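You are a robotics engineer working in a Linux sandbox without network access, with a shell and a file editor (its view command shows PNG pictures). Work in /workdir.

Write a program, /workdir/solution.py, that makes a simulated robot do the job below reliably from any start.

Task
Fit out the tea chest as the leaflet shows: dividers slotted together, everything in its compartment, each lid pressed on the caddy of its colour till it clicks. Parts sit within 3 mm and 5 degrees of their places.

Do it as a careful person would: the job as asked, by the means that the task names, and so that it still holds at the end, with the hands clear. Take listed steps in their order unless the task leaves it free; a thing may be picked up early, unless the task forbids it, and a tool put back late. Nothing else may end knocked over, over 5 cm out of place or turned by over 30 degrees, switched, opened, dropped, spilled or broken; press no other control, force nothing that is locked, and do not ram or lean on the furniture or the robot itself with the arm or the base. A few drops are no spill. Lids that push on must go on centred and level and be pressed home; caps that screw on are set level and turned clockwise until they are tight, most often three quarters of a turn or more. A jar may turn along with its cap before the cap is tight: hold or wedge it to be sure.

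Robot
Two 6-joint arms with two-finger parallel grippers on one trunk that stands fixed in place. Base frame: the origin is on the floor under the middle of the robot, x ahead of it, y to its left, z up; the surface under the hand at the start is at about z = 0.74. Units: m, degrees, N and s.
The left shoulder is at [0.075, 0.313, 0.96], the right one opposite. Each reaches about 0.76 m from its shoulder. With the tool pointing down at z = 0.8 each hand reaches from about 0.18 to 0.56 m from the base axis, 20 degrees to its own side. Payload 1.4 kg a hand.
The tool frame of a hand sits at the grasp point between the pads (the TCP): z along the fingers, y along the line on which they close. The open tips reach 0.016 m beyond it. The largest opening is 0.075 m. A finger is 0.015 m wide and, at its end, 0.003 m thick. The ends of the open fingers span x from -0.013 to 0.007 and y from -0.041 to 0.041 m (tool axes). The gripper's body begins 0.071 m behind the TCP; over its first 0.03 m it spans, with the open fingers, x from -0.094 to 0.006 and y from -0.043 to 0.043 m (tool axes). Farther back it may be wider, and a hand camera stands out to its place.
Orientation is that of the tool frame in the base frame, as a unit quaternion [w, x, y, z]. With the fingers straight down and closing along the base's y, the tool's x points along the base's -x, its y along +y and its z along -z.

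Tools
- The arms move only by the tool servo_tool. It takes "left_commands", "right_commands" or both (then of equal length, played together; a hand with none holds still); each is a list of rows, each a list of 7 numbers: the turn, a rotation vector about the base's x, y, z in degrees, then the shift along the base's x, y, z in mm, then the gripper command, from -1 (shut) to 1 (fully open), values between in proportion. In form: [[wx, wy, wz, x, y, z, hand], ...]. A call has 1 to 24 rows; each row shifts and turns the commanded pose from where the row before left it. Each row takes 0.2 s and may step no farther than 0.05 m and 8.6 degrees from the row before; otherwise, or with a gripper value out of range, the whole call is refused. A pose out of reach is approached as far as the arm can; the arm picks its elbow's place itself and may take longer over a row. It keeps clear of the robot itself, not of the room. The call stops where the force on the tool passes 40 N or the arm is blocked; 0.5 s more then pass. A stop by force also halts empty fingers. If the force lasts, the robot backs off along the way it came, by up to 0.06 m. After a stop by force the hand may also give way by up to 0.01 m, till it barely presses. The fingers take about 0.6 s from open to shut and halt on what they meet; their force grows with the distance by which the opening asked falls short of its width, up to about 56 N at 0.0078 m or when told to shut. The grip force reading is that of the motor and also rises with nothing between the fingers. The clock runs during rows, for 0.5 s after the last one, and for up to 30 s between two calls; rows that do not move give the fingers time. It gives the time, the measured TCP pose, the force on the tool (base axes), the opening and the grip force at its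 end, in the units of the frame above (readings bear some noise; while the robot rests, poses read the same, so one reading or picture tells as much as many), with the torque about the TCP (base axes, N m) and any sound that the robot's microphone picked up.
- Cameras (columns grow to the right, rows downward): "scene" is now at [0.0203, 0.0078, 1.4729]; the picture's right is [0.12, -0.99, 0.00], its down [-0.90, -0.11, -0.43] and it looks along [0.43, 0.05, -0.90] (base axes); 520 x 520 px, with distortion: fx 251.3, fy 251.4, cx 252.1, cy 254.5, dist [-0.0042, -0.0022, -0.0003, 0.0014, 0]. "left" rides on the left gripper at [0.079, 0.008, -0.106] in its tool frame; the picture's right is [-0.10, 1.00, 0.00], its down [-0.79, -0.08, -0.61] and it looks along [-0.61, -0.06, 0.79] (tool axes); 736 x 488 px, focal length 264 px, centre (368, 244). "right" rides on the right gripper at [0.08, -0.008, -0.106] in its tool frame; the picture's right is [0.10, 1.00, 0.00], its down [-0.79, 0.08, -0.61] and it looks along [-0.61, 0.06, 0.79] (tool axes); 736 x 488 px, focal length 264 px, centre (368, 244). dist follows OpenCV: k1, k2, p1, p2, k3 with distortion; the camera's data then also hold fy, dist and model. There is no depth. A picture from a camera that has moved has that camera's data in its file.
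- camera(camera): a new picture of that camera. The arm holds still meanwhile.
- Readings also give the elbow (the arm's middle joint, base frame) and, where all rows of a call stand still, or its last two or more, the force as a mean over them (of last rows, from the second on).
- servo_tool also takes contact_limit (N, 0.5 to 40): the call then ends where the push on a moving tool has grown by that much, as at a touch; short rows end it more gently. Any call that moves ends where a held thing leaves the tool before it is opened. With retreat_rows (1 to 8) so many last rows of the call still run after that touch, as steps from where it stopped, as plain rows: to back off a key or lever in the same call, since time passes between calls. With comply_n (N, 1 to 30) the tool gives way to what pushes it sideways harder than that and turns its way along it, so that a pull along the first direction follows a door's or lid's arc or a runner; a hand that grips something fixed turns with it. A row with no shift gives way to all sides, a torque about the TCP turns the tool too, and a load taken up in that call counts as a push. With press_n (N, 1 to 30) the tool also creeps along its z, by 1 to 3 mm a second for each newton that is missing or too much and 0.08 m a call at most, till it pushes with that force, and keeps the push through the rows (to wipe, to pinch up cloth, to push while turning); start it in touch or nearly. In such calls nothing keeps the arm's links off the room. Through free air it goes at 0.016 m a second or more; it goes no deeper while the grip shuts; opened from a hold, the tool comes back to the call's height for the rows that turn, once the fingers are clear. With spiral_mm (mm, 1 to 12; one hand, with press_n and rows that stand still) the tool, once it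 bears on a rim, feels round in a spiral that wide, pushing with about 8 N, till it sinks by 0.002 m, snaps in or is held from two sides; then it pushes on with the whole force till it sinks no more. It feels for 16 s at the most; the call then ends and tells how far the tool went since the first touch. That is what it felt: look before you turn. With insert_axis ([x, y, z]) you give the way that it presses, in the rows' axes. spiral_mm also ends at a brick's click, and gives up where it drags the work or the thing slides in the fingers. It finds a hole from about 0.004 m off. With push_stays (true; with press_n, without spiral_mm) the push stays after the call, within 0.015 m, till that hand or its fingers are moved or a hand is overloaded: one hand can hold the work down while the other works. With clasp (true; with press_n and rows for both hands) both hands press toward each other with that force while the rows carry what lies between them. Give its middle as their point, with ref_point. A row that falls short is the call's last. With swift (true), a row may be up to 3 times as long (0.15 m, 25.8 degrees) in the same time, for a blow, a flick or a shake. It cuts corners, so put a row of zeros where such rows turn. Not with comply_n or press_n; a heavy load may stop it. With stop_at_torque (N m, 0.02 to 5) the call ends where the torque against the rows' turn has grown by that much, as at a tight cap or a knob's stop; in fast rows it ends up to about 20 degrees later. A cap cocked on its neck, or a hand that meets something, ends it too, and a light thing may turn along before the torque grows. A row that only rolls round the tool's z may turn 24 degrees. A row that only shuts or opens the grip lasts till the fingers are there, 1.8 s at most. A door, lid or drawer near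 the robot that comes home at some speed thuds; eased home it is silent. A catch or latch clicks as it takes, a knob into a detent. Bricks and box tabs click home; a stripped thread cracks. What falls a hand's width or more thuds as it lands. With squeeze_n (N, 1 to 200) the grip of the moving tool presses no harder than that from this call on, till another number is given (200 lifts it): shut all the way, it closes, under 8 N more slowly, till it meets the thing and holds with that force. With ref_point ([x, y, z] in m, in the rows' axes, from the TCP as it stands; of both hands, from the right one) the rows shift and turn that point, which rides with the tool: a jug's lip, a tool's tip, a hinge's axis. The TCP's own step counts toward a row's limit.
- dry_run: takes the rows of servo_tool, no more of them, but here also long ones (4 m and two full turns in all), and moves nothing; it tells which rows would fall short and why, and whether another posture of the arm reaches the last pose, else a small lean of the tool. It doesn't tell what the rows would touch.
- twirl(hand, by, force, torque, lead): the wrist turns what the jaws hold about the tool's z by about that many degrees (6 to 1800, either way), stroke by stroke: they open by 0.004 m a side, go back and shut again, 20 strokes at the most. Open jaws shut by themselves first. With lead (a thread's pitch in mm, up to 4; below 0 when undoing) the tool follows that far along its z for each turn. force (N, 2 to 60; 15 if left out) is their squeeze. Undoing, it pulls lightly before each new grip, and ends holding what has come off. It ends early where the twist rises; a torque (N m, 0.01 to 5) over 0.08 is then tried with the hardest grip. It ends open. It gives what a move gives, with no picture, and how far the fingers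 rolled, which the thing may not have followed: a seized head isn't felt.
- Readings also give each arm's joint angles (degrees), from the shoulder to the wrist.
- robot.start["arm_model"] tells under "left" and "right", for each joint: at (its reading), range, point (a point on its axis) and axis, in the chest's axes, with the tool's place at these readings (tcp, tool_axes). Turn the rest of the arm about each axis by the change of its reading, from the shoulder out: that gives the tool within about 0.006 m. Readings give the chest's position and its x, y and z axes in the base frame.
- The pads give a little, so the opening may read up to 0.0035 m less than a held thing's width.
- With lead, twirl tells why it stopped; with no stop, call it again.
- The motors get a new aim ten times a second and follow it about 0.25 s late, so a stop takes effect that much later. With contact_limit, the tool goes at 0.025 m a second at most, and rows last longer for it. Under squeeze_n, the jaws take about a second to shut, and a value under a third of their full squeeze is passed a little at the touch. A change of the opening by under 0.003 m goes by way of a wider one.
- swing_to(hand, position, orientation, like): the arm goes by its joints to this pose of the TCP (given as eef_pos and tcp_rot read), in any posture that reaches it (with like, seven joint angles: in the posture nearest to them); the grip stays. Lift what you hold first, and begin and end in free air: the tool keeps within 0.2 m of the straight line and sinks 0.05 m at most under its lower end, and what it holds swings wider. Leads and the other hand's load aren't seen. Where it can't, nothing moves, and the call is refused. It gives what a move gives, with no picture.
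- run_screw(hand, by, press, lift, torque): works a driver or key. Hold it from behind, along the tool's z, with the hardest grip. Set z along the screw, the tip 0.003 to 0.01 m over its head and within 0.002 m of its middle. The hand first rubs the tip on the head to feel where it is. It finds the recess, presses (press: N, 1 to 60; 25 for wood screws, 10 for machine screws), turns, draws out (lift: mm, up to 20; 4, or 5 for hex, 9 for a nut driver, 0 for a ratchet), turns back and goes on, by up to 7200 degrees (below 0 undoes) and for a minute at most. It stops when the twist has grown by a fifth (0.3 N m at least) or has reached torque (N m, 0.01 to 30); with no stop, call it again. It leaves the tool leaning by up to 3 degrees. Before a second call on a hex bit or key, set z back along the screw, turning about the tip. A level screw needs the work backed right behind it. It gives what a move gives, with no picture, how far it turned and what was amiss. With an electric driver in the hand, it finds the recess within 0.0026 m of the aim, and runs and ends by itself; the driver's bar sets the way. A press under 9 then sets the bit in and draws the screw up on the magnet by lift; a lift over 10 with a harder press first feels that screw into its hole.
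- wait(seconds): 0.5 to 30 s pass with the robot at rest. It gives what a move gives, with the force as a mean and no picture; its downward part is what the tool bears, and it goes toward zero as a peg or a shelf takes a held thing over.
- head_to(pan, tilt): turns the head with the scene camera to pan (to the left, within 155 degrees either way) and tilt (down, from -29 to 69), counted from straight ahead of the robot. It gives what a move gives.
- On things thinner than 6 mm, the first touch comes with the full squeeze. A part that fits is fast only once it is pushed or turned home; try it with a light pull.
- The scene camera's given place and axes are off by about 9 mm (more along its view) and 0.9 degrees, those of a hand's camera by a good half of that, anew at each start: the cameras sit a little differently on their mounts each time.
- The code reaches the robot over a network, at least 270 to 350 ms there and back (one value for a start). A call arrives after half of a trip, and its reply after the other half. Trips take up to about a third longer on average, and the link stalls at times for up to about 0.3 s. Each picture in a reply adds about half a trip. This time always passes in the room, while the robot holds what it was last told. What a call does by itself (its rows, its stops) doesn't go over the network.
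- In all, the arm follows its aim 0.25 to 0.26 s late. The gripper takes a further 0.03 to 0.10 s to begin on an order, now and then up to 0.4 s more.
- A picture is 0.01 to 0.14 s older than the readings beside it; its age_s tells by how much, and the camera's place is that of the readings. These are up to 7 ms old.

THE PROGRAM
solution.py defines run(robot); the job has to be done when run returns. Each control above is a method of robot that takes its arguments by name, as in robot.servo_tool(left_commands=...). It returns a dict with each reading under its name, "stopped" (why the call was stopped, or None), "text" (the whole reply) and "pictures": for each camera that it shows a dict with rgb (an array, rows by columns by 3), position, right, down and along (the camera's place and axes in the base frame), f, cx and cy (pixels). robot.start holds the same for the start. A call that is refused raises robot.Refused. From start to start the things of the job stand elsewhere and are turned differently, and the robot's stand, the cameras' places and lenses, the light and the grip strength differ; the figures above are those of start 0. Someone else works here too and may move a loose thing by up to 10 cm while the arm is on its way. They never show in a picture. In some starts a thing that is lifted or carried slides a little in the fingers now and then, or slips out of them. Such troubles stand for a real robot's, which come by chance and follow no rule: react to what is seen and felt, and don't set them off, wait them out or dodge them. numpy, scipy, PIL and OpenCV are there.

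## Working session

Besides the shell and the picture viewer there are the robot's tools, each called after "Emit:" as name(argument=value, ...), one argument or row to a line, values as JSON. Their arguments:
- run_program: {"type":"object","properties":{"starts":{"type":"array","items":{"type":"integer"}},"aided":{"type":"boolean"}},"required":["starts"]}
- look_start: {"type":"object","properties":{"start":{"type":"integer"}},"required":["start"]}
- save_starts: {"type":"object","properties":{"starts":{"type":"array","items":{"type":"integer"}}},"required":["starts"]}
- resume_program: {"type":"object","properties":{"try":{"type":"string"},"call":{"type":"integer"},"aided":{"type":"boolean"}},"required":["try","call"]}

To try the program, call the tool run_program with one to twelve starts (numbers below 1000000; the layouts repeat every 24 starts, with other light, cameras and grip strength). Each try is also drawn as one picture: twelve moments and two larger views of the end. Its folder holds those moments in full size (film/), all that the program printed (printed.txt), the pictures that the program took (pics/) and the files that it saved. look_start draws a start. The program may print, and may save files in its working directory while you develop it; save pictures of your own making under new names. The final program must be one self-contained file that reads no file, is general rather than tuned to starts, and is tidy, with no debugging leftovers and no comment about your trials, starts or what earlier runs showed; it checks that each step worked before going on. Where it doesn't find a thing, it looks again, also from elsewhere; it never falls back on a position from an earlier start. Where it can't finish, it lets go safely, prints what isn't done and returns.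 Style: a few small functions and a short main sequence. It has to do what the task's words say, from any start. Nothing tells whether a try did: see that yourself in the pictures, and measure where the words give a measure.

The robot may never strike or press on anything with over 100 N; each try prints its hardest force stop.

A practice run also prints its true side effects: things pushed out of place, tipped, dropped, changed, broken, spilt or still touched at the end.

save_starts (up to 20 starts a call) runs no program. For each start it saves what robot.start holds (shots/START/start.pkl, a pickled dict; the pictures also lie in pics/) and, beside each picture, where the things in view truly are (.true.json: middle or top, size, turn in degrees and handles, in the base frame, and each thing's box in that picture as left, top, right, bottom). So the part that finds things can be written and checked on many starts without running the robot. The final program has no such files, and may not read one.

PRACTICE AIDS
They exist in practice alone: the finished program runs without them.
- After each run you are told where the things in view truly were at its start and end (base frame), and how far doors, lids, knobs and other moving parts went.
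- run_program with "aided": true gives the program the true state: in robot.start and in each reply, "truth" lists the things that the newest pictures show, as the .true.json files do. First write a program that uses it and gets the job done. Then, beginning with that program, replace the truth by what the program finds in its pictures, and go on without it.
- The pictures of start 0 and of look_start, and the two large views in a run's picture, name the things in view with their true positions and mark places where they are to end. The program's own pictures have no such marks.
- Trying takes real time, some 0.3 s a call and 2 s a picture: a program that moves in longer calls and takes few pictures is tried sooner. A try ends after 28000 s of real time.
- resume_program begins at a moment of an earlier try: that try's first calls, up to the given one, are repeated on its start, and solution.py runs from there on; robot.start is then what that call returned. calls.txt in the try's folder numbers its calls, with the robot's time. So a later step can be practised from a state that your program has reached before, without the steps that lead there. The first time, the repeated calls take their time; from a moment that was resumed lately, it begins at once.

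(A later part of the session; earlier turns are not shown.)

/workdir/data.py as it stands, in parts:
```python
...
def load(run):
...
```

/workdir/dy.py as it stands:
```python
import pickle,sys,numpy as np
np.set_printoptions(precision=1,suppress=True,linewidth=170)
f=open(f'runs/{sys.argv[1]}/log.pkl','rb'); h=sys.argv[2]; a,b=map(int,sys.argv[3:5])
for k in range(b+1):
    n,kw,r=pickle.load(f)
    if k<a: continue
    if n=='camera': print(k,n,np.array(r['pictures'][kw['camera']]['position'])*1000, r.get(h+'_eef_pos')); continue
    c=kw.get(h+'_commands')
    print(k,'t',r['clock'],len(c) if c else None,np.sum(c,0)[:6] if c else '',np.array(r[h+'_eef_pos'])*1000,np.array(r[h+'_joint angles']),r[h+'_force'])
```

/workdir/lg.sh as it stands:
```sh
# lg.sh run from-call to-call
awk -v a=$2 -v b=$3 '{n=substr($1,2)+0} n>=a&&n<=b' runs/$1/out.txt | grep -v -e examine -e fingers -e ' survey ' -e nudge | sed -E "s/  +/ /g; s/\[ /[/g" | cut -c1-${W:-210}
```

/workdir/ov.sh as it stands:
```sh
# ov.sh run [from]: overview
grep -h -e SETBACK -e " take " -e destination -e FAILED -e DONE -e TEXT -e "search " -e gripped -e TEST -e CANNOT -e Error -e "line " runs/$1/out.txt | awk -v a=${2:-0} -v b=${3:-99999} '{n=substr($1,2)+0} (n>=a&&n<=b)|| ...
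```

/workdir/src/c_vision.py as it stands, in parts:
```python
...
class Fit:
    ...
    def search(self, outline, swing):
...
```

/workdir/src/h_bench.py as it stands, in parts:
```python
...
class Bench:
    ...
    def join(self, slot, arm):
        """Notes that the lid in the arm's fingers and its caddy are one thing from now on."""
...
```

```bash
cd /workdir; for s in 121 122 123 125 128 132 135 139 164; do echo "== $s snaps $(grep -c 'heard:.*snap' runs/033_start$s/out.txt) pops $(grep -c 'pop' runs/033_start$s/out.txt) thuds $(grep -c thud runs/033_start$s/out.txt) rocks $(grep -c ROCK runs/033_start$s/out.txt)"; grep SETBACK runs/033_start$s/out.txt | cut -c1-130; done; grep FINAL runs/033_start121/out.txt | cut -c1-140 | head -20; grep -n "class Setback" -B2 -A6 src/*.py
```

```text
== 121 snaps 5 pops 0 thuds 0 rocks 0
[308 p119 t503] SETBACK the blue caddy is not where it was
[640 p208 t1023] SETBACK the white jar has slipped out
[647 p210 t1040] SETBACK the white jar is not to be seen
== 122 snaps 5 pops 0 thuds 0 rocks 0
[221 p97 t386] SETBACK the green caddy has slipped out
== 123 snaps 5 pops 0 thuds 1 rocks 0
[255 p104 t433] SETBACK the green caddy is not where it was
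[653 p212 t1073] SETBACK the amber jar has slipped out
[669 p217 t1104] SETBACK the amber jar has slipped out
== 125 snaps 5 pops 0 thuds 0 rocks 0
[260 p90 t478] SETBACK the yellow caddy is not where it was
== 128 snaps 5 pops 0 thuds 0 rocks 0
[330 p129 t547] SETBACK the purple caddy is not where it was
== 132 snaps 5 pops 0 thuds 0 rocks 1
[616 p208 t1041] SETBACK the white jar has caught on an edge
== 135 snaps 5 pops 0 thuds 0 rocks 0
[232 p96 t414] SETBACK the yellow caddy is not where it was
[429 p149 t719] SETBACK the red lid has not clicked
== 139 snaps 5 pops 0 thuds 0 rocks 0
[352 p133 t597] SETBACK the blue caddy is not where it was
[479 p174 t810] SETBACK the yellow lid has not clicked
[593 p205 t993] SETBACK the purple lid has not clicked
== 164 snaps 5 pops 0 thuds 0 rocks 4
[355 p146 t565] SETBACK something holds the right hand up
[446 p174 t709] SETBACK something holds the right hand up
[524 p198 t821] SETBACK the green lid is not where it was
[598 p218 t956] SETBACK the yellow lid has not clicked
[814 p256 t1353] FINAL wood long divider at y = 0 mm [  0.  -0.   0.   0.  -0. 180.]
[814 p256 t1353] FINAL wood short divider at y = -84 mm [ 0.  0.  0. -0.  0.  0.]
[814 p256 t1353] FINAL wood short divider at y = -28 mm [ 0.  0.  0. -0.  0.  0.]
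[814 p256 t1353] FINAL wood short divider at y = 28 mm [ 0.  0.  0. -0.  0.  0.]
[814 p256 t1353] FINAL wood short divider at y = 84 mm [ 0. -0.  0. -0.  0.  0.]
[814 p256 t1353] FINAL green closed caddy at y = 112 mm [  1.1   -1.64  -0.    -0.01   0.01 -59.69]
[814 p256 t1353] FINAL yellow closed caddy at y = 56 mm [  0.51   0.27   0.03  -0.     0.   -66.22]
[814 p256 t1353] FINAL red closed caddy at y = 0 mm [ 0.54 -0.61  0.01 -0.01  0.   42.72]
[814 p256 t1353] FINAL blue closed caddy at y = -56 mm [  0.04  -0.83  -0.    -0.01  -0.   -90.18]
[814 p256 t1353] FINAL purple closed caddy at y = -112 mm [ 0.01  0.64 -0.02 -0.01  0.02 41.11]
[814 p256 t1353] FINAL pink carton at y = 0 mm [-0.15  0.73 -0.01  0.    0.    0.4 ]
[814 p256 t1353] FINAL amber jar at y = -112 mm [ -0.07  -0.55  -0.07   0.    -0.   -53.01]
[814 p256 t1353] FINAL white jar at y = -56 mm [  0.07  -0.93   0.06   0.01  -0.01 -43.76]
[814 p256 t1353] FINAL white jar at y = 56 mm [  0.32   1.75   0.04  -0.    -0.01 135.7 ]
[814 p256 t1353] FINAL amber jar at y = 112 mm [  0.18  -0.38  -0.08  -0.     0.   -42.51]
src/a_geometry.py-19-
src/a_geometry.py-20-
src/a_geometry.py:21:class Setback(Exception):
src/a_geometry.py-22-    """A step did not work out and has to be planned anew."""
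src/a_geometry.py-23-
src/a_geometry.py-24-
src/a_geometry.py-25-# ---------------------------------------------------------------- geometry
src/a_geometry.py-26-
src/a_geometry.py-27-def shift(x=0., y=0., z=0.):
```

```bash
cd /workdir; W=190 sh lg.sh 033_start135 412 431 | grep -v -e "  chest"; echo; W=190 sh lg.sh 033_start139 464 480; echo;  W=190 sh lg.sh 033_start139 578 594; echo; W=190 sh lg.sh 033_start164 583 599
```

```text
[412 p145 t695] move right 12 miss [-0.73 -0.75 0.36 -0.15 -0.03 0.05] F [0.4, 0.4, 1.4]
[413 p146 t695] sight red lid [-0.97 -1.71 0.3 0.2 0.77 -0.44] q 1.00 0.96 shown 1.00
[413 p146 t695] take red lid right 3.76 tilt 14.48 15.00 at [432.82 -345.79 746.62 -0.07 0.53 -5.7 ]
[414 p146 t698] move right 6 miss [-0.76 1.01 -0.42 0.2 0.05 -0.16] F [-0.6, 0.6, 1.1]
[415 p147 t698] sight red lid [0.29 0.54 0.03 0.02 -0.29 -0.21] q 0.91 0.85 shown 1.00
[416 p147 t700] move right 3 miss [0. -0.85 0.71 -0.19 0.13 0.22] F [0.5, -0.6, 0.7]
[417 p147 t702] gripped red lid 47.30 [-0.06 -1. -0.09 -0.19 0.13 0.25]
[417 p147 t702] destination True [525.5 -114.34 797.42 0.19 -0.13 52.33] tilt 15.08 margin 32.45
[418 p147 t706] move right 16 miss [0.26 2.52 -2.34 0.41 0.35 0.17] F [1.1, 0.8, 0.8]
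[419 p148 t706] chest right [0.79 -0.43 -1.15 0.31 -0.21 -0.07] q 0.96 shown 0.41
[419 p148 t706] load red lid [0.08 0.34 0.2 0.16 -1.38 -0.05] q 0.81 0.87 shown 1.00
[419 p148 t706] TRUTH held red lid [27.26 3.19 90.59 0.89 -1.06 52.57] []
[419 p148 t706] standing red caddy [27.81 -0.78 8.05 0.01 0.02 50.17] q 0.84 0.48 shown 0.54
[419 p148 t706] TRUTH stowed red caddy [27.81 -0.78 8.05 0.01 0.02 50.17] []
[420 p148 t708] move right 2 miss [-0.25 -1.87 -0.46 -0.15 -0. -0.05] F [0.8, 0.8, 0.9]
[421 p149 t708] chest right [-0.09 -0.63 -1.26 0.2 -0.2 -0.06] q 0.96 shown 0.39
[421 p149 t708] load red lid [-0.27 0.48 0.32 0.41 -0.05 -0.1 ] q 0.73 0.88 shown 1.00
[421 p149 t708] TRUTH held red lid [27.46 -2.55 75.36 -0.31 -0.07 52.27] []
[427 p149 t715] TRUTH over red lid [27.02 -1.11 69.58 -0.06 0.21 52.25] []
[428 p149 t717] lean right miss [0.56 1.17 7.3 0.4 -0.07 -0.05] F [1.0, -0.7, 3.1] [0.02, 0.07, 0.03]
[428 p149 t717] on caddy [0.7 0.01 8.31 0.19 -0.36 -0.05]
[428 p149 t717] TRUTH on red lid [28.42 0.56 66.31 0.34 -0.25 52.18] []
[429 p149 t719] press 6 miss [0.4 3.45 4.55 1.22 -0.17 0.01] F [-3.4, -2.0, 10.3] False
[429 p149 t719] pressed [2.63 1.69 5.59 0.62 -1.07 0.01]
[429 p149 t719] SETBACK the red lid has not clicked
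[430 p149 t721] move right 4 miss [0.48 -0.62 -0.58 -0.08 -0.03 -0.24] F [-4.6, -2.0, -2.4]
[430 p149 t721] destination True [526.02 -115.44 796.83 0.27 -0.11 -44.48] tilt 13.48 margin 22.30
[431 p149 t726] move right 16 miss [0.35 -0.44 0.9 -0.27 0.07 -0.03] F [0.1, 0.3, 0.6]

[464 p170 t777] chest left [-0.07 -0.48 -0.55 -0.08 -0.09 0.02] q 0.92 shown 0.57
[464 p170 t777] standing green closed caddy [28.34 111.73 8.03 0.03 0.09 -45.28] q 0.87 0.69 shown 0.61
[464 p170 t777] TRUTH stowed green closed caddy [28.34 111.73 8.03 0.03 0.09 -45.28] []
[464 p170 t777] DONE green closed caddy at y = 112 mm 2 0.44
[464 p170 t777] PLAN [('yellow lid', 'left', 16.2), ('yellow lid', 'right', 5.5)]
[465 p170 t785] move left 23 miss [-0.64 -1.71 2.53 -0.29 -0.41 0.19] F [1.6, -0.9, 1.9]
[466 p170 t788] move right 12 miss [-1.3 -0.89 -0.56 0.2 -0.05 -0.28] F [0.3, -1.2, 0.9]
[467 p171 t788] sight yellow lid [-0.08 3.25 1.87 -0.59 0.39 0.53] q 0.97 0.57 shown 1.00
[467 p171 t788] take yellow lid right 5.34 tilt 29.39 30.00 at [413.9 -195.11 739.05 -0.28 0.54 -5.98]
[468 p171 t791] move right 6 miss [0.34 0.32 -0.3 -0.18 0.03 -0.14] F [-0.6, 0.5, 0.4]
[469 p172 t791] sight yellow lid [-0.3 -0.3 0.68 0.06 -0.16 -0.31] q 0.95 0.64 shown 1.00
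[470 p172 t794] move right 3 miss [-1.32 0.52 -0.19 0.04 0.11 0.13] F [-1.3, 0.4, 1.0]
[471 p172 t796] gripped yellow lid 47.00 [-1.62 0.38 -0.28 0.03 0.1 0.07]
[471 p172 t796] destination True [586.37 -62.51 797.41 -0.11 -0.06 37.51] tilt 29.94 margin 43.61
[472 p172 t800] move right 15 miss [1.95 0.14 0.62 0.19 0.05 0.04] F [1.7, -0.3, 0.9]
[473 p173 t800] chest right [0.57 3.01 -2.38 0.51 0.2 0.39] q 0.92 shown 0.34
[473 p173 t800] load yellow lid [0.51 0.27 -0.75 -0.05 0.38 0.02] q 0.83 0.72 shown 1.00
[473 p173 t800] TRUTH held yellow lid [28.66 54.06 95.17 -0.73 0.23 37.72] []
[473 p173 t800] standing yellow caddy [31.61 59.05 8.27 -0.03 0.04 42.17] q 0.87 0.86 shown 0.61
[473 p173 t800] TRUTH stowed yellow caddy [31.61 59.05 8.27 -0.03 0.04 42.17] []
[474 p173 t802] move right 2 miss [-2.41 -0.74 -3.12 -0.27 0.19 0.11] F [12.6, 5.4, -1.0]
[475 p174 t802] chest right [0.32 -0.23 -2.04 0.54 0.2 -0.03] q 0.89 shown 0.37
[475 p174 t802] load yellow lid [0.28 0.26 -0.45 -0.11 0.07 0.05] q 0.83 0.70 shown 1.00
[475 p174 t802] TRUTH held yellow lid [28.86 58.44 72.13 -0.28 0.43 38.11] []
[477 p174 t805] TRUTH over yellow lid [31.94 59.12 72.37 0.07 0.04 37.86] []
[478 p174 t807] lean right miss [2.21 1.06 9.28 0.24 -0.39 0.08] F [4.8, 1.8, 6.3] [-0.19, 0.31, 0.0]
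[478 p174 t807] on caddy [7.29 -0.26 10.31 -0.06 -0.45 0.08]
[478 p174 t807] TRUTH on yellow lid [33.91 60.28 68.31 0.1 -0.46 38.06] []
[479 p174 t810] press 6 miss [1.85 2.12 3.78 0.45 -0.59 0.01] F [2.4, 1.1, 11.4] False
[479 p174 t810] pressed [7.74 0.76 4.82 -0.01 -0.74 0.02]
[479 p174 t810] SETBACK the yellow lid has not clicked
[480 p174 t812] move right 4 miss [1.89 1.26 0.12 0.21 -0.16 -0.06] F [4.7, 0.8, -0.7]
[480 p174 t812] destination True [587.22 -60.18 796.39 0.59 -0.05 50.11] tilt 30.66 margin 39.05

[578 p202 t970] move right 5 miss [-0.56 1.7 1.8 0.19 -0.11 0.19] F [-0.1, 0.2, 1.0]
[579 p203 t970] sight purple lid [-0.43 -0.62 0.18 0.05 -0.15 0.15] q 0.83 0.93 shown 1.00
[580 p203 t973] move right 4 miss [-0.47 -0.4 -0.16 -0.1 0.18 -0.17] F [0.7, -0.3, 0.6]
[581 p203 t975] gripped purple lid 47.50 [-1.02 -0.75 -0.98 -0.2 0.42 -0.25]
[581 p203 t975] destination True [587.05 -229.6 797.86 -0.54 0.16 47.4 ] tilt 19.30 margin 36.71
[582 p203 t979] move right 15 miss [1.52 1.31 -0.83 0.04 0.02 0.19] F [6.7, 0.1, 1.9]
[583 p204 t979] chest right [0.88 1.33 -0.84 0.17 -0.27 0.11] q 0.93 shown 0.62
[583 p204 t979] load purple lid [0.16 0.29 -0.15 0.15 0.66 -0.06] q 0.73 0.92 shown 1.00
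[583 p204 t979] TRUTH held purple lid [28.66 -110.85 92.5 -1.13 1.06 47.84] []
[583 p204 t979] standing purple caddy [29.37 -111.98 8.17 -0.01 0.03 47.85] q 0.85 0.66 shown 0.55
[583 p204 t979] TRUTH stowed purple caddy [29.37 -111.98 8.17 -0.01 0.03 47.85] []
[584 p204 t981] move right 2 miss [-0.68 -1.25 -0.89 -0.22 -0.09 -0.08] F [2.7, 0.7, 0.0]
[585 p205 t981] chest right [0.01 -1.19 -0.45 0.21 -0.16 -0.09] q 0.93 shown 0.64
[585 p205 t981] load purple lid [-0. 0.24 -0.17 -0.21 0.37 0.07] q 0.79 0.88 shown 1.00
[585 p205 t981] TRUTH held purple lid [29.2 -112.35 75.17 -0.21 0.45 47.72] []
[591 p205 t988] TRUTH over purple lid [29.74 -112.37 74.89 -0.11 0.05 47.57] []
[592 p205 t991] lean right miss [1.17 -0.08 8.68 0.01 -0.6 0.06] F [3.5, 0.5, 4.2] [-0.05, 0.19, -0.03]
[592 p205 t991] on caddy [1.84 -2.05 9.7 -0.44 -0.41 0.06]
[592 p205 t991] TRUTH on purple lid [30.76 -112.02 67.7 -0.24 -0.57 47.84] []
[593 p205 t993] press 6 miss [-0.09 0.24 5.37 0.18 -0.62 -0.14] F [2.0, 0.6, 11.1] False
[593 p205 t993] pressed [1.25 -0.89 6.4 -0.34 -0.55 -0.13]
[593 p205 t993] SETBACK the purple lid has not clicked
[594 p205 t996] move right 4 miss [1.28 0.36 1.75 0.1 -0.2 -0.21] F [2.5, 0.6, 0.3]
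[594 p205 t996] destination True [587.89 -230.23 797.21 0.26 -0.06 -46.66] tilt 20.63 margin 31.60

[583 p215 t932] move left 5 miss [-1.6 1.22 -1.29 0.32 0.36 -0.43] F [-3.1, 5.9, 0.1]
[584 p216 t932] sight yellow lid [-1.68 -1.41 -1.21 1.16 1.05 0.15] q 0.77 0.68 shown 1.00
[585 p216 t935] move left 4 miss [1.36 -2.55 3.26 -0.21 -0.47 0.29] F [-2.3, 4.3, 1.2]
[588 p216 t939] gripped yellow lid 47.20 [0.6 0.43 -0.24 0.06 -0.43 0.08]
[588 p216 t939] destination True [603.44 44.54 795.91 0.02 -0.13 -46.79] tilt 35.42 margin 39.55
[589 p216 t944] move left 20 miss [-0.26 2.1 -4.07 0.25 0.51 -0.18] F [-13.2, 5.7, -1.4]
[590 p217 t944] chest left [-0.75 -0.14 -2.56 -0.13 0.32 -0. ] q 0.93 shown 0.48
[590 p217 t944] load yellow lid [-0.82 -0.22 -2.77 -0.59 -1.54 0.4 ] q 0.84 0.69 shown 1.00
[590 p217 t944] TRUTH held yellow lid [28.12 58.6 93.95 0.31 -1.67 -47.58] []
[590 p217 t944] standing yellow caddy [29.88 55.01 8.21 0.02 0.04 -51.21] q 0.91 0.84 shown 0.49
[590 p217 t944] TRUTH stowed yellow caddy [29.88 55.01 8.21 0.02 0.04 -51.21] []
[591 p217 t946] move left 2 miss [-1.34 0.21 1.75 0.04 0.04 0.14] F [-2.4, 2.6, 0.2]
[592 p218 t946] chest left [-0.24 -0.83 -2.52 -0.15 0.33 -0.04] q 0.93 shown 0.49
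[592 p218 t946] load yellow lid [0.42 -0.06 -0.53 -0.48 -0.03 0.32] q 0.77 0.67 shown 1.00
[592 p218 t946] TRUTH held yellow lid [29.24 55.95 77.97 -0.18 -0. -47.29] []
[596 p218 t951] TRUTH over yellow lid [29.9 54.56 72.26 -0.05 -0.03 -47.41] []
[597 p218 t954] lean left miss [3.15 -1.54 10.54 -0.42 -0.9 -0.1 ] F [8.2, -2.7, 3.6] [0.17, 0.17, 0.06]
[597 p218 t954] on caddy [5.52 1.99 11.6 0.36 -0.92 -0.11]
[597 p218 t954] TRUTH on yellow lid [33.2 53.28 69.6 -0.04 -1.02 -47.59] []
[598 p218 t956] press 6 miss [2.03 -2.12 6.33 -0.73 -0.78 -0.16] F [-3.8, 2.8, 10.5] False
[598 p218 t956] pressed [5.23 0.72 7.39 0.07 -1.06 -0.17]
[598 p218 t956] SETBACK the yellow lid has not clicked
[599 p218 t959] move left 4 miss [-0.16 -0.27 -1.41 -0.15 0.14 -0.24] F [-8.9, 3.3, -1.5]
[599 p218 t959] destination True [602.96 43.65 795.18 -0.27 0.25 -45.27] tilt 33.63 margin 31.20
```

```bash
cd /workdir; awk '{n=substr($1,2)+0} n>=346&&n<=358' runs/033_start164/out.txt | grep -v TRUTH| sed -E "s/  +/ /g; s/\[ /[/g" | cut -c1-170; echo; awk '{n=substr($1,2)+0} n>=436&&n<=449' runs/033_start164/out.txt | grep -v TRUTH| sed -E "s/  +/ /g; s/\[ /[/g" | cut -c1-170; echo; awk '{n=substr($1,2)+0} n>=606&&n<=622' runs/033_start132/out.txt | sed -E "s/  +/ /g; s/\[ /[/g" | cut -c1-170; grep -h ROCK runs/033_start1{32,64}/out.txt | cut -c1-150
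```

```text
[346 p142 t551] move right 4 miss [-0. -0.1 0.3 -0.12 -0.06 0.28] F [0.5, 0.3, 1.0]
[347 p142 t553] gripped yellow caddy 44.30 [-0.05 -0.35 0.09 -0.07 -0.12 -0.37]
[347 p142 t553] destination True [605.46 46.14 746.24 0.08 0.02 42.15] tilt 45.15 margin 16.39
[348 p142 t558] move right 23 miss [0.13 2.41 0.42 0.11 0.48 -0.3 ] F [7.0, 4.8, 1.6]
[350 p144 t558] chest right [8.39 3.24 0.6 0.29 -0.25 0.31] q 0.95 shown 0.34
[350 p144 t558] load yellow caddy [-0.19 -0.12 1.29 0.16 0.2 -0.13] q 0.81 0.72 shown 0.93
[351 p144 t561] move right 4 miss [0.91 -0.82 2.57 0.01 -0.42 -0.18] F [3.1, 2.4, 3.5]
[353 p146 t561] chest right [5.26 3.21 0.43 0.34 -0.36 -0.05] q 0.83 shown 0.39
[353 p146 t561] load yellow caddy [0.08 -0.15 -0.12 0.16 0.12 -0.11] q 0.85 0.77 shown 0.93
[355 p146 t565] nudge [2.39 -0.73 -2.49 0.66 -0.72 0.27]
[355 p146 t565] SETBACK something holds the right hand up
[357 p146 t568] move right 5 miss [-8.42 -7.28 -18.04 -1.53 2.59 -0.11] F [-7.9, -4.2, -3.0]
[357 p146 t568] destination False [455.53 59.47 740. -0. 0. 40. ] tilt 45.45 margin 71.98

[436 p169 t700] move right 12 miss [0.67 1.01 5.32 0.07 -0.76 -0.13] F [13.5, -1.9, -1.1]
[438 p171 t700] sight blue caddy [3.64 0.92 -5.08 -0.09 -0.23 3.01] q 0.94 0.88 shown 0.55
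[438 p171 t700] take blue caddy right 34.86 tilt 64.98 65.00 at [785.36 -314.5 738.35 -0.13 0.04 5.77]
[440 p171 t704] move right 6 miss [-5.97 -2.25 -26.46 0.27 2.38 0.03] F [13.5, -0.6, -3.6]
[443 p174 t704] ROCK right [-1.26 86.21 25.67 12.01 92.94 0.11] [np.float64(61.0), np.float64(0.3)]
[443 p174 t704] sight blue caddy [21.51 -0.98 -3.32 -0.04 0.29 -5.82] q 0.80 0.76 shown 0.90
[444 p174 t707] nudge [-25.24 -1.4 -5.85 -0.46 1.34 1.09]
[446 p174 t709] nudge [-9.58 0.85 57.22 -0.17 -6.57 0.14]
[446 p174 t709] SETBACK something holds the right hand up
[448 p174 t712] move right 2 miss [1.27 0.96 21.23 0.02 -1.92 -0. ] F [-19.1, -0.4, 0.2]
[448 p174 t712] PLAN [('blue caddy', 'left', inf), ('blue caddy', 'right', 53.4)]

[607 p206 t1031] move left 4 miss [2.27 2.1 -4.65 0.38 0.26 0.3 ] F [5.6, -5.4, -1.5]
[609 p208 t1031] chest left [6.77 -8.14 1.2 -0.17 0.18 -0.08] q 0.95 shown 0.25
[609 p208 t1031] load white jar [0.55 -0.26 0.02 0.72 -1.71 -0.45] q 0.67 0.79 shown 0.90
[609 p208 t1031] TRUTH held white jar [-33.54 -45.53 46.93 -0.47 -1.39 -47.25] []
[610 p208 t1033] nudge [-7.86 12.8 1.34 -0.82 -1.26 0.32]
[611 p208 t1034] nudge [-11.03 12.91 3.73 -0.85 -1.04 -0.12]
[612 p208 t1035] nudge [-17.87 16.26 -1.71 0.66 0.3 -0.29]
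[613 p208 t1036] nudge [-21.55 19.86 -12. 1.95 2.09 -0.01]
[614 p208 t1037] nudge [-11.86 11.36 9.6 -1.13 -1.12 0.03]
[615 p208 t1039] nudge [-15.36 13.5 -1.23 -0.25 0.26 0.01]
[616 p208 t1041] lean left miss [-9.48 8.86 19.6 -0.89 -0.74 -0.04] F [4.8, -4.4, 7.1] [0.16, 0.25, 0.0]
[616 p208 t1041] SETBACK the white jar has caught on an edge
[618 p208 t1045] move left 7 miss [-6.23 1.76 -13.76 1.02 2.14 -0.44] F [-2.7, 2.1, -4.5]
[618 p208 t1045] destination False [403.26 47.69 740. -0. -0. -40. ] tilt 32.47 margin 55.94
[619 p208 t1050] move left 15 miss [-1.4 1.32 8.7 0.23 -1.24 0.43] F [-2.4, 3.0, 0.1]
[620 p208 t1051] nudge [-0.21 -1.17 3.65 -0.19 -0.25 0.13]
[621 p208 t1053] lean left miss [2.92 -0.71 2.51 -0.49 -0.63 0.32] F [-0.4, -0.4, 1.5] [0.07, 0.1, 0.07]
[42 p21 t85] ROCK left [ 0.22 50.2  37.85 71.38 88.83 17.11] [np.float64(11.4), np.float64(0.1)]
[391 p157 t629] ROCK right [-11.08  68.19  37.17  36.36  91.49  -0.83] [np.float64(51.7), np.float64(22.2), np.float64(0.2)]
[443 p174 t704] ROCK right [-1.26 86.21 25.67 12.01 92.94  0.11] [np.float64(61.0), np.float64(0.3)]
[540 p205 t851] ROCK right [-10.18  60.06  46.76  45.93  78.35 -20.2 ] [np.float64(8.3), np.float64(0.1)]
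[634 p228 t1012] ROCK right [25.74 63.06 43.66 39.85 84.56 -8.19] [np.float64(15.1), np.float64(0.2)]
```

```bash
cd /workdir; python3 dy.py 033_start132 left 602 618 | cut -c1-200; sh ov.sh 033_start132 590 620 | cut -c1-160; python3 dy.py 033_start164 right 347 357 | cut -c1-200; grep -n "ELBOW_BEND" src/a_geometry.py | head -2
```

```text
602 t 1022.0 2 [-0. -0.  0.  0.  0.  0.] [513.  226.3 795.8] [  9.4  36.6   0.  101.7  13.7  91.2   2.5] [-0.9, 0.4, 0.4]
603 t 1026.5 18 [  -2.6    0.   -39.5  -37.4 -326.6   83.7] [471.5 -98.2 879. ] [43.1 59.3  0.  40.6 52.  86.2 -1.7] [-1.6, 1.3, -0.1]
604 camera [395.7  -3.8 934. ] None
605 camera [395.7  -3.8 934. ] None
606 t 1029.7 5 [  0.7  -1.6   0.3  24.7  -8.8 -33.5] [ 490.5 -103.8  826.3] [42.6 74.6  0.  22.  57.5 87.2 -2.5] [7.4, -6.4, -1.7]
607 t 1031.0 2 [ 0. -0.  0.  0.  0.  0.] [ 495.9 -108.5  838.9] [42.5 73.3  0.  22.2 56.2 87.2 -2.5] [5.6, -5.4, -1.5]
608 camera [418.1 -15.  894.1] None
609 camera [418.5 -15.6 894.8] None
610 t 1033.5 1 [ 0.8  0.9 -0.4 -7.3  1.   2.1] [ 493.2 -108.9  844.3] [42.8 71.   0.  25.7 54.8 87.3 -2.6] [-8.2, 8.3, -1.2]
611 t 1034.6 1 [ 0.7  1.  -0.2 -6.4  2.2 -0.1] [ 490.  -108.7  846.7] [42.9 69.4  0.  28.4 53.9 87.1 -2.8] [-9.6, 10.0, -1.0]
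612 t 1035.7 1 [ 0.7  0.8  0.1 -3.9  2.1 -2. ] [ 482.9 -105.1  842. ] [43.2 70.   0.  27.8 56.  87.3 -2.7] [8.2, -6.7, -1.0]
613 t 1036.8 1 [-0.5 -0.3  0.4  4.  -0.9  0.7] [ 480.2 -100.1  832.6] [43.  73.2  0.  22.8 59.9 87.1 -2.4] [-1.4, 1.8, 0.1]
614 t 1037.9 1 [-1.6 -1.7  0.   6.1 -4.8  8.2] [ 490.6 -108.9  852.5] [42.9 70.   0.  25.9 55.6 87.  -2.4] [-8.1, 7.1, -1.0]
615 t 1039.1 1 [ 0.9  0.9 -0.1 -3.6  3.  -6.7] [ 486.2 -107.3  842.3] [43.  71.   0.  25.9 56.2 86.8 -2.4] [-9.0, 8.8, -1.9]
616 t 1041.9 9 [  0.7   0.2  -0.3   1.2  -2.9 -29.9] [ 491.6 -112.9  838.8] [43.1 73.3  0.  22.4 56.1 87.  -2.4] [4.8, -4.4, 7.1]
617 t 1044.5 8 [ -1.2  -0.5   0.1 -11.8  13.8  70.8] [469.2 -95.7 866.4] [43.  63.   0.  35.6 56.1 85.8 -2.4] [-6.7, 6.0, -4.6]
618 t 1045.8 2 [ 0.  0. -0.  0.  0.  0.] [471.2 -96.  871.2] [43.  63.   0.  34.7 56.5 86.1 -2.4] [-2.7, 2.1, -4.5]
[594] DONE amber jar at y = -112 mm 2 1
[597] take white jar left 10 tilt 35 35 at [531 218 747 0 -0 0]
[602] gripped white jar 40 [1 -0 0 0 -0 0]
[602] destination True [498 -129 747 -0 0 -47 ] tilt 35 margin 14
[616] SETBACK the white jar has caught on an edge
[618] destination False [403 47 740 -0 -0 -40 ] tilt 32 margin 55
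347 t 553.0 2 [-0. -0. -0.  0.  0.  0.] [ 430.6 -441.7  786.2] [-20.   24.2   0.  131.1 -13.   92.2  -0.3] [-1.3, 0.6, 1.1]
348 t 558.7 24 [  2.6  -0.7  62.4 159.7 461.2  85.9] [590.   22.1 874.9] [29.9 63.1  0.  38.  41.1 82.4 -8.5] [7.0, 4.8, 1.6]
349 camera [497.9 -68.3 907.3] None
350 camera [496.6 -68.9 905.9] None
351 t 561.8 5 [  0.8  -1.3   0.5  20.    3.  -34.3] [607.8  25.8 839.2] [29.3 70.2  0.  32.8 38.1 82.1 -9.3] [3.1, 2.4, 3.5]
352 camera [514.2 -66.1 867. ] None
353 camera [514.1 -66.1 867. ] None
354 t 564.1 1 [ 0.4 -0.3  0.2  4.3  5.5 -0.6] [606.   26.1 821.5] [29.3 74.5  0.  27.2 41.3 81.8 -9.4] [-6.4, -3.0, -2.0]
355 t 565.2 1 [ -0.8   1.6   0.1  -4.9  -3.1 -13.2] [614.6  29.4 830.8] [29.1 73.5  0.  28.5 38.3 81.4 -9.5] [5.4, 3.8, 0.5]
356 t 567.5 6 [  0.3  -0.    0.  -11.  -10.2  48.4] [594.6  15.2 860.2] [28.8 64.7  0.  38.  40.3 81.2 -9.6] [6.8, 3.7, -1.9]
357 t 568.8 2 [-0. -0. -0.  0.  0.  0.] [593.2  14.8 857.9] [28.9 64.6  0.  38.4 40.2 81.2 -9.6] [-7.9, -4.2, -3.0]
113:ELBOW_BEND = np.degrees(np.arctan2(60, 245))
161:    bend += np.radians(ELBOW_BEND)
```

```bash
cd /workdir; cat > st1.py <<'E'
import glob,re,collections,sys
B=collections.defaultdict(list)
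for f in sorted(glob.glob('runs/0[23]*/out.txt')):
    run=f.split('/')[1]
    if int(run[:3])<int(sys.argv[1]): continue
    cur=None; take=None
    for l in open(f):
        if ' take ' in l: 
            take=' '.join(l.split()[4:8])
        m=re.search(r'destination True.*margin (\S+)',l)
        if cur and (m or ' take ' in l or 'DONE' in l or 'SETBACK' in l):
            B[min(int(cur[0]//5*5),45)].append((run,cur[1],l.split('SETBACK')[1].strip()[:50] if 'SETBACK' in l else ('amend' if ' take ' in l else '')))
            cur=None
        if m: cur=(float(m[1]),take)
for k in sorted(B):
    v=B[k]; bad=[x for x in v if x[2] not in('','amend') and 'slipped' not in x[2]]
    print(k,len(v),'amend',sum(x[2]=='amend' for x in v),'bad',len(bad))
    if k<25:
        print('    ',collections.Counter(' '.join(x[1].split()[:3]) for x in v).most_common(8))
        for b in bad: print('       ',b)
E
python3 st1.py 21
```

```text
0 2 amend 2 bad 0
     [('white jar right', 2)]
5 3 amend 1 bad 0
     [('white jar right', 2), ('yellow lid right', 1)]
10 3 amend 0 bad 2
     [('white jar right', 1), ('blue lid right', 1), ('white jar left', 1)]
        ('023_start115', 'white jar right 3.46', 'something holds the right hand up')
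        ('033_start132', 'white jar left 10.27', 'the white jar has caught on an edge')
15 30 amend 3 bad 4
     [('wood short divider', 11), ('green lid right', 4), ('pink carton left', 3), ('white jar left', 2), ('blue caddy right', 2), ('green caddy left', 1), ('blue lid right', 1), ('red lid right', 1)]
        ('021_start80', 'blue lid right 4.49', 'the blue lid has not clicked')
        ('024_start140', 'blue caddy right 9.95', 'something holds the right hand up')
        ('024_start140', 'blue caddy right 9.95', 'the blue caddy has caught on an edge')
        ('033_start164', 'yellow caddy right 17.50', 'something holds the right hand up')
20 59 amend 10 bad 4
     [('wood short divider', 13), ('wood long divider', 7), ('green lid right', 7), ('red lid right', 5), ('blue lid right', 4), ('red caddy right', 4), ('white jar right', 3), ('purple lid right', 2)]
        ('021_start80', 'blue lid right 4.49', 'the blue lid has not clicked')
        ('021_start80', 'blue lid right 4.49', 'something holds the right hand up')
        ('021_start80', 'blue lid right 4.49', 'the blue lid has not clicked')
        ('024_start140', 'blue caddy right 15.62', 'the blue caddy has caught on an edge')
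25 81 amend 9 bad 5
30 181 amend 15 bad 18
35 169 amend 19 bad 7
40 122 amend 11 bad 1
45 212 amend 22 bad 9
```

```bash
cd /workdir; cat > st2.py <<'E'
import glob,re,pickle,os
for f in sorted(glob.glob('runs/0[123]*/out.txt')):
    run=f.split('/')[1]
    if int(run[:3])<17: continue
    S={int(l[1:].split()[0]):l.split('SETBACK')[1].strip() for l in open(f) if 'has slipped out' in l}
    if not S or not os.path.exists(f'runs/{run}/log.pkl'): continue
    g=open(f'runs/{run}/log.pkl','rb'); R=[]
    try:
        for k in range(max(S)+3):
            n,kw,r=pickle.load(g); r.pop('pictures',None); R.append((n,kw,r))
    except EOFError: pass
    for k,t in S.items():
        h='left' if 'left_commands' in R[k][1] else 'right'
        print(run,k,t[4:-16],[(x[2].get(h+'_grip_width'),x[1].get(h+'_commands',[[0]*7])[-1][6]) for x in R[k:k+2]],R[k][2][h+'_eef_pos'],'thud' in R[k][2]['text'])
E
timeout 500 python3 st2.py
```

```text
019_start36 290 yellow caddy [(0.0, -1.0), (0.0746, 1.0)] [0.6064, -0.4668, 0.8878] False
019_start36 610 pink carton [(0.0, -1.0), (0.0748, 1.0)] [0.4333, 0.3133, 0.8891] False
019_start49 258 yellow caddy [(0.0002, -1.0), (0.0748, 1.0)] [0.5359, -0.437, 0.8916] False
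019_start49 276 yellow caddy [(0.0, -1.0), (0.0747, 1.0)] [0.539, -0.381, 0.8872] False
019_start74 642 amber jar [(0.0, -1.0), (0.0752, 1.0)] [0.4851, -0.2251, 0.8921] False
019_start74 698 amber jar [(0.0002, -1.0), (0.075, 1.0)] [0.4091, -0.1879, 0.8937] False
019_start74 715 amber jar [(0.0, -1.0), (0.075, 1.0)] [0.3948, -0.1848, 0.8932] False
020_start52 77 white jar [(0.0001, -1.0), (0.0001, -1.0)] [0.3859, 0.0593, 0.8947] False
021_start54 842 amber jar [(0.0001, -1.0), (0.0746, 1.0)] [0.4068, -0.1123, 0.8981] False
021_start70 299 yellow caddy [(0.0, -1.0), (0.0747, 1.0)] [0.4041, 0.2605, 0.8878] False
021_start73 216 green caddy [(0.0002, -1.0), (0.0746, 1.0)] [0.604, -0.4497, 0.8955] False
021_start73 232 green caddy [(0.0, -1.0), (0.0746, 1.0)] [0.5878, -0.4432, 0.8989] True
021_start73 876 amber jar [(0.0, -1.0), (0.0749, 1.0)] [0.3372, -0.1574, 0.9185] False
021_start87 320 blue caddy [(0.0002, -1.0), (0.0746, 1.0)] [0.3961, -0.2368, 0.8957] True
021_start95 1013 white jar [(0.0, -1.0), (0.0748, 1.0)] [0.427, 0.068, 0.8927] False
023_start104 618 amber jar [(0.0002, -1.0), (0.0753, 1.0)] [0.3065, 0.1738, 0.9154] False
023_start94 623 white jar [(0.0, -1.0), (0.0747, 1.0)] [0.3682, 0.1862, 0.921] False
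024_start133 256 yellow caddy [(0.0, -1.0), (0.0749, 1.0)] [0.6678, -0.4742, 0.9177] False
024_start133 626 white jar [(0.0001, -1.0), (0.0749, 1.0)] [0.3897, 0.4315, 0.8998] False
024_start140 554 blue caddy [(0.0, -1.0), (0.075, 1.0)] [0.507, 0.0052, 0.8966] False
033_start121 640 white jar [(0.0, -1.0), (0.0748, 1.0)] [0.314, 0.2209, 0.9195] False
033_start122 221 green caddy [(0.0003, -1.0), (0.0752, 1.0)] [0.7889, -0.3291, 0.9186] False
033_start123 653 amber jar [(0.0, -1.0), (0.0749, 1.0)] [0.4581, 0.4847, 0.9193] True
033_start123 669 amber jar [(0.0, -1.0), (0.075, 1.0)] [0.5146, 0.5029, 0.9158] False
033_start130 769 white jar [(0.0002, -1.0), (0.0751, 1.0)] [0.4372, 0.5688, 0.9146] False
```

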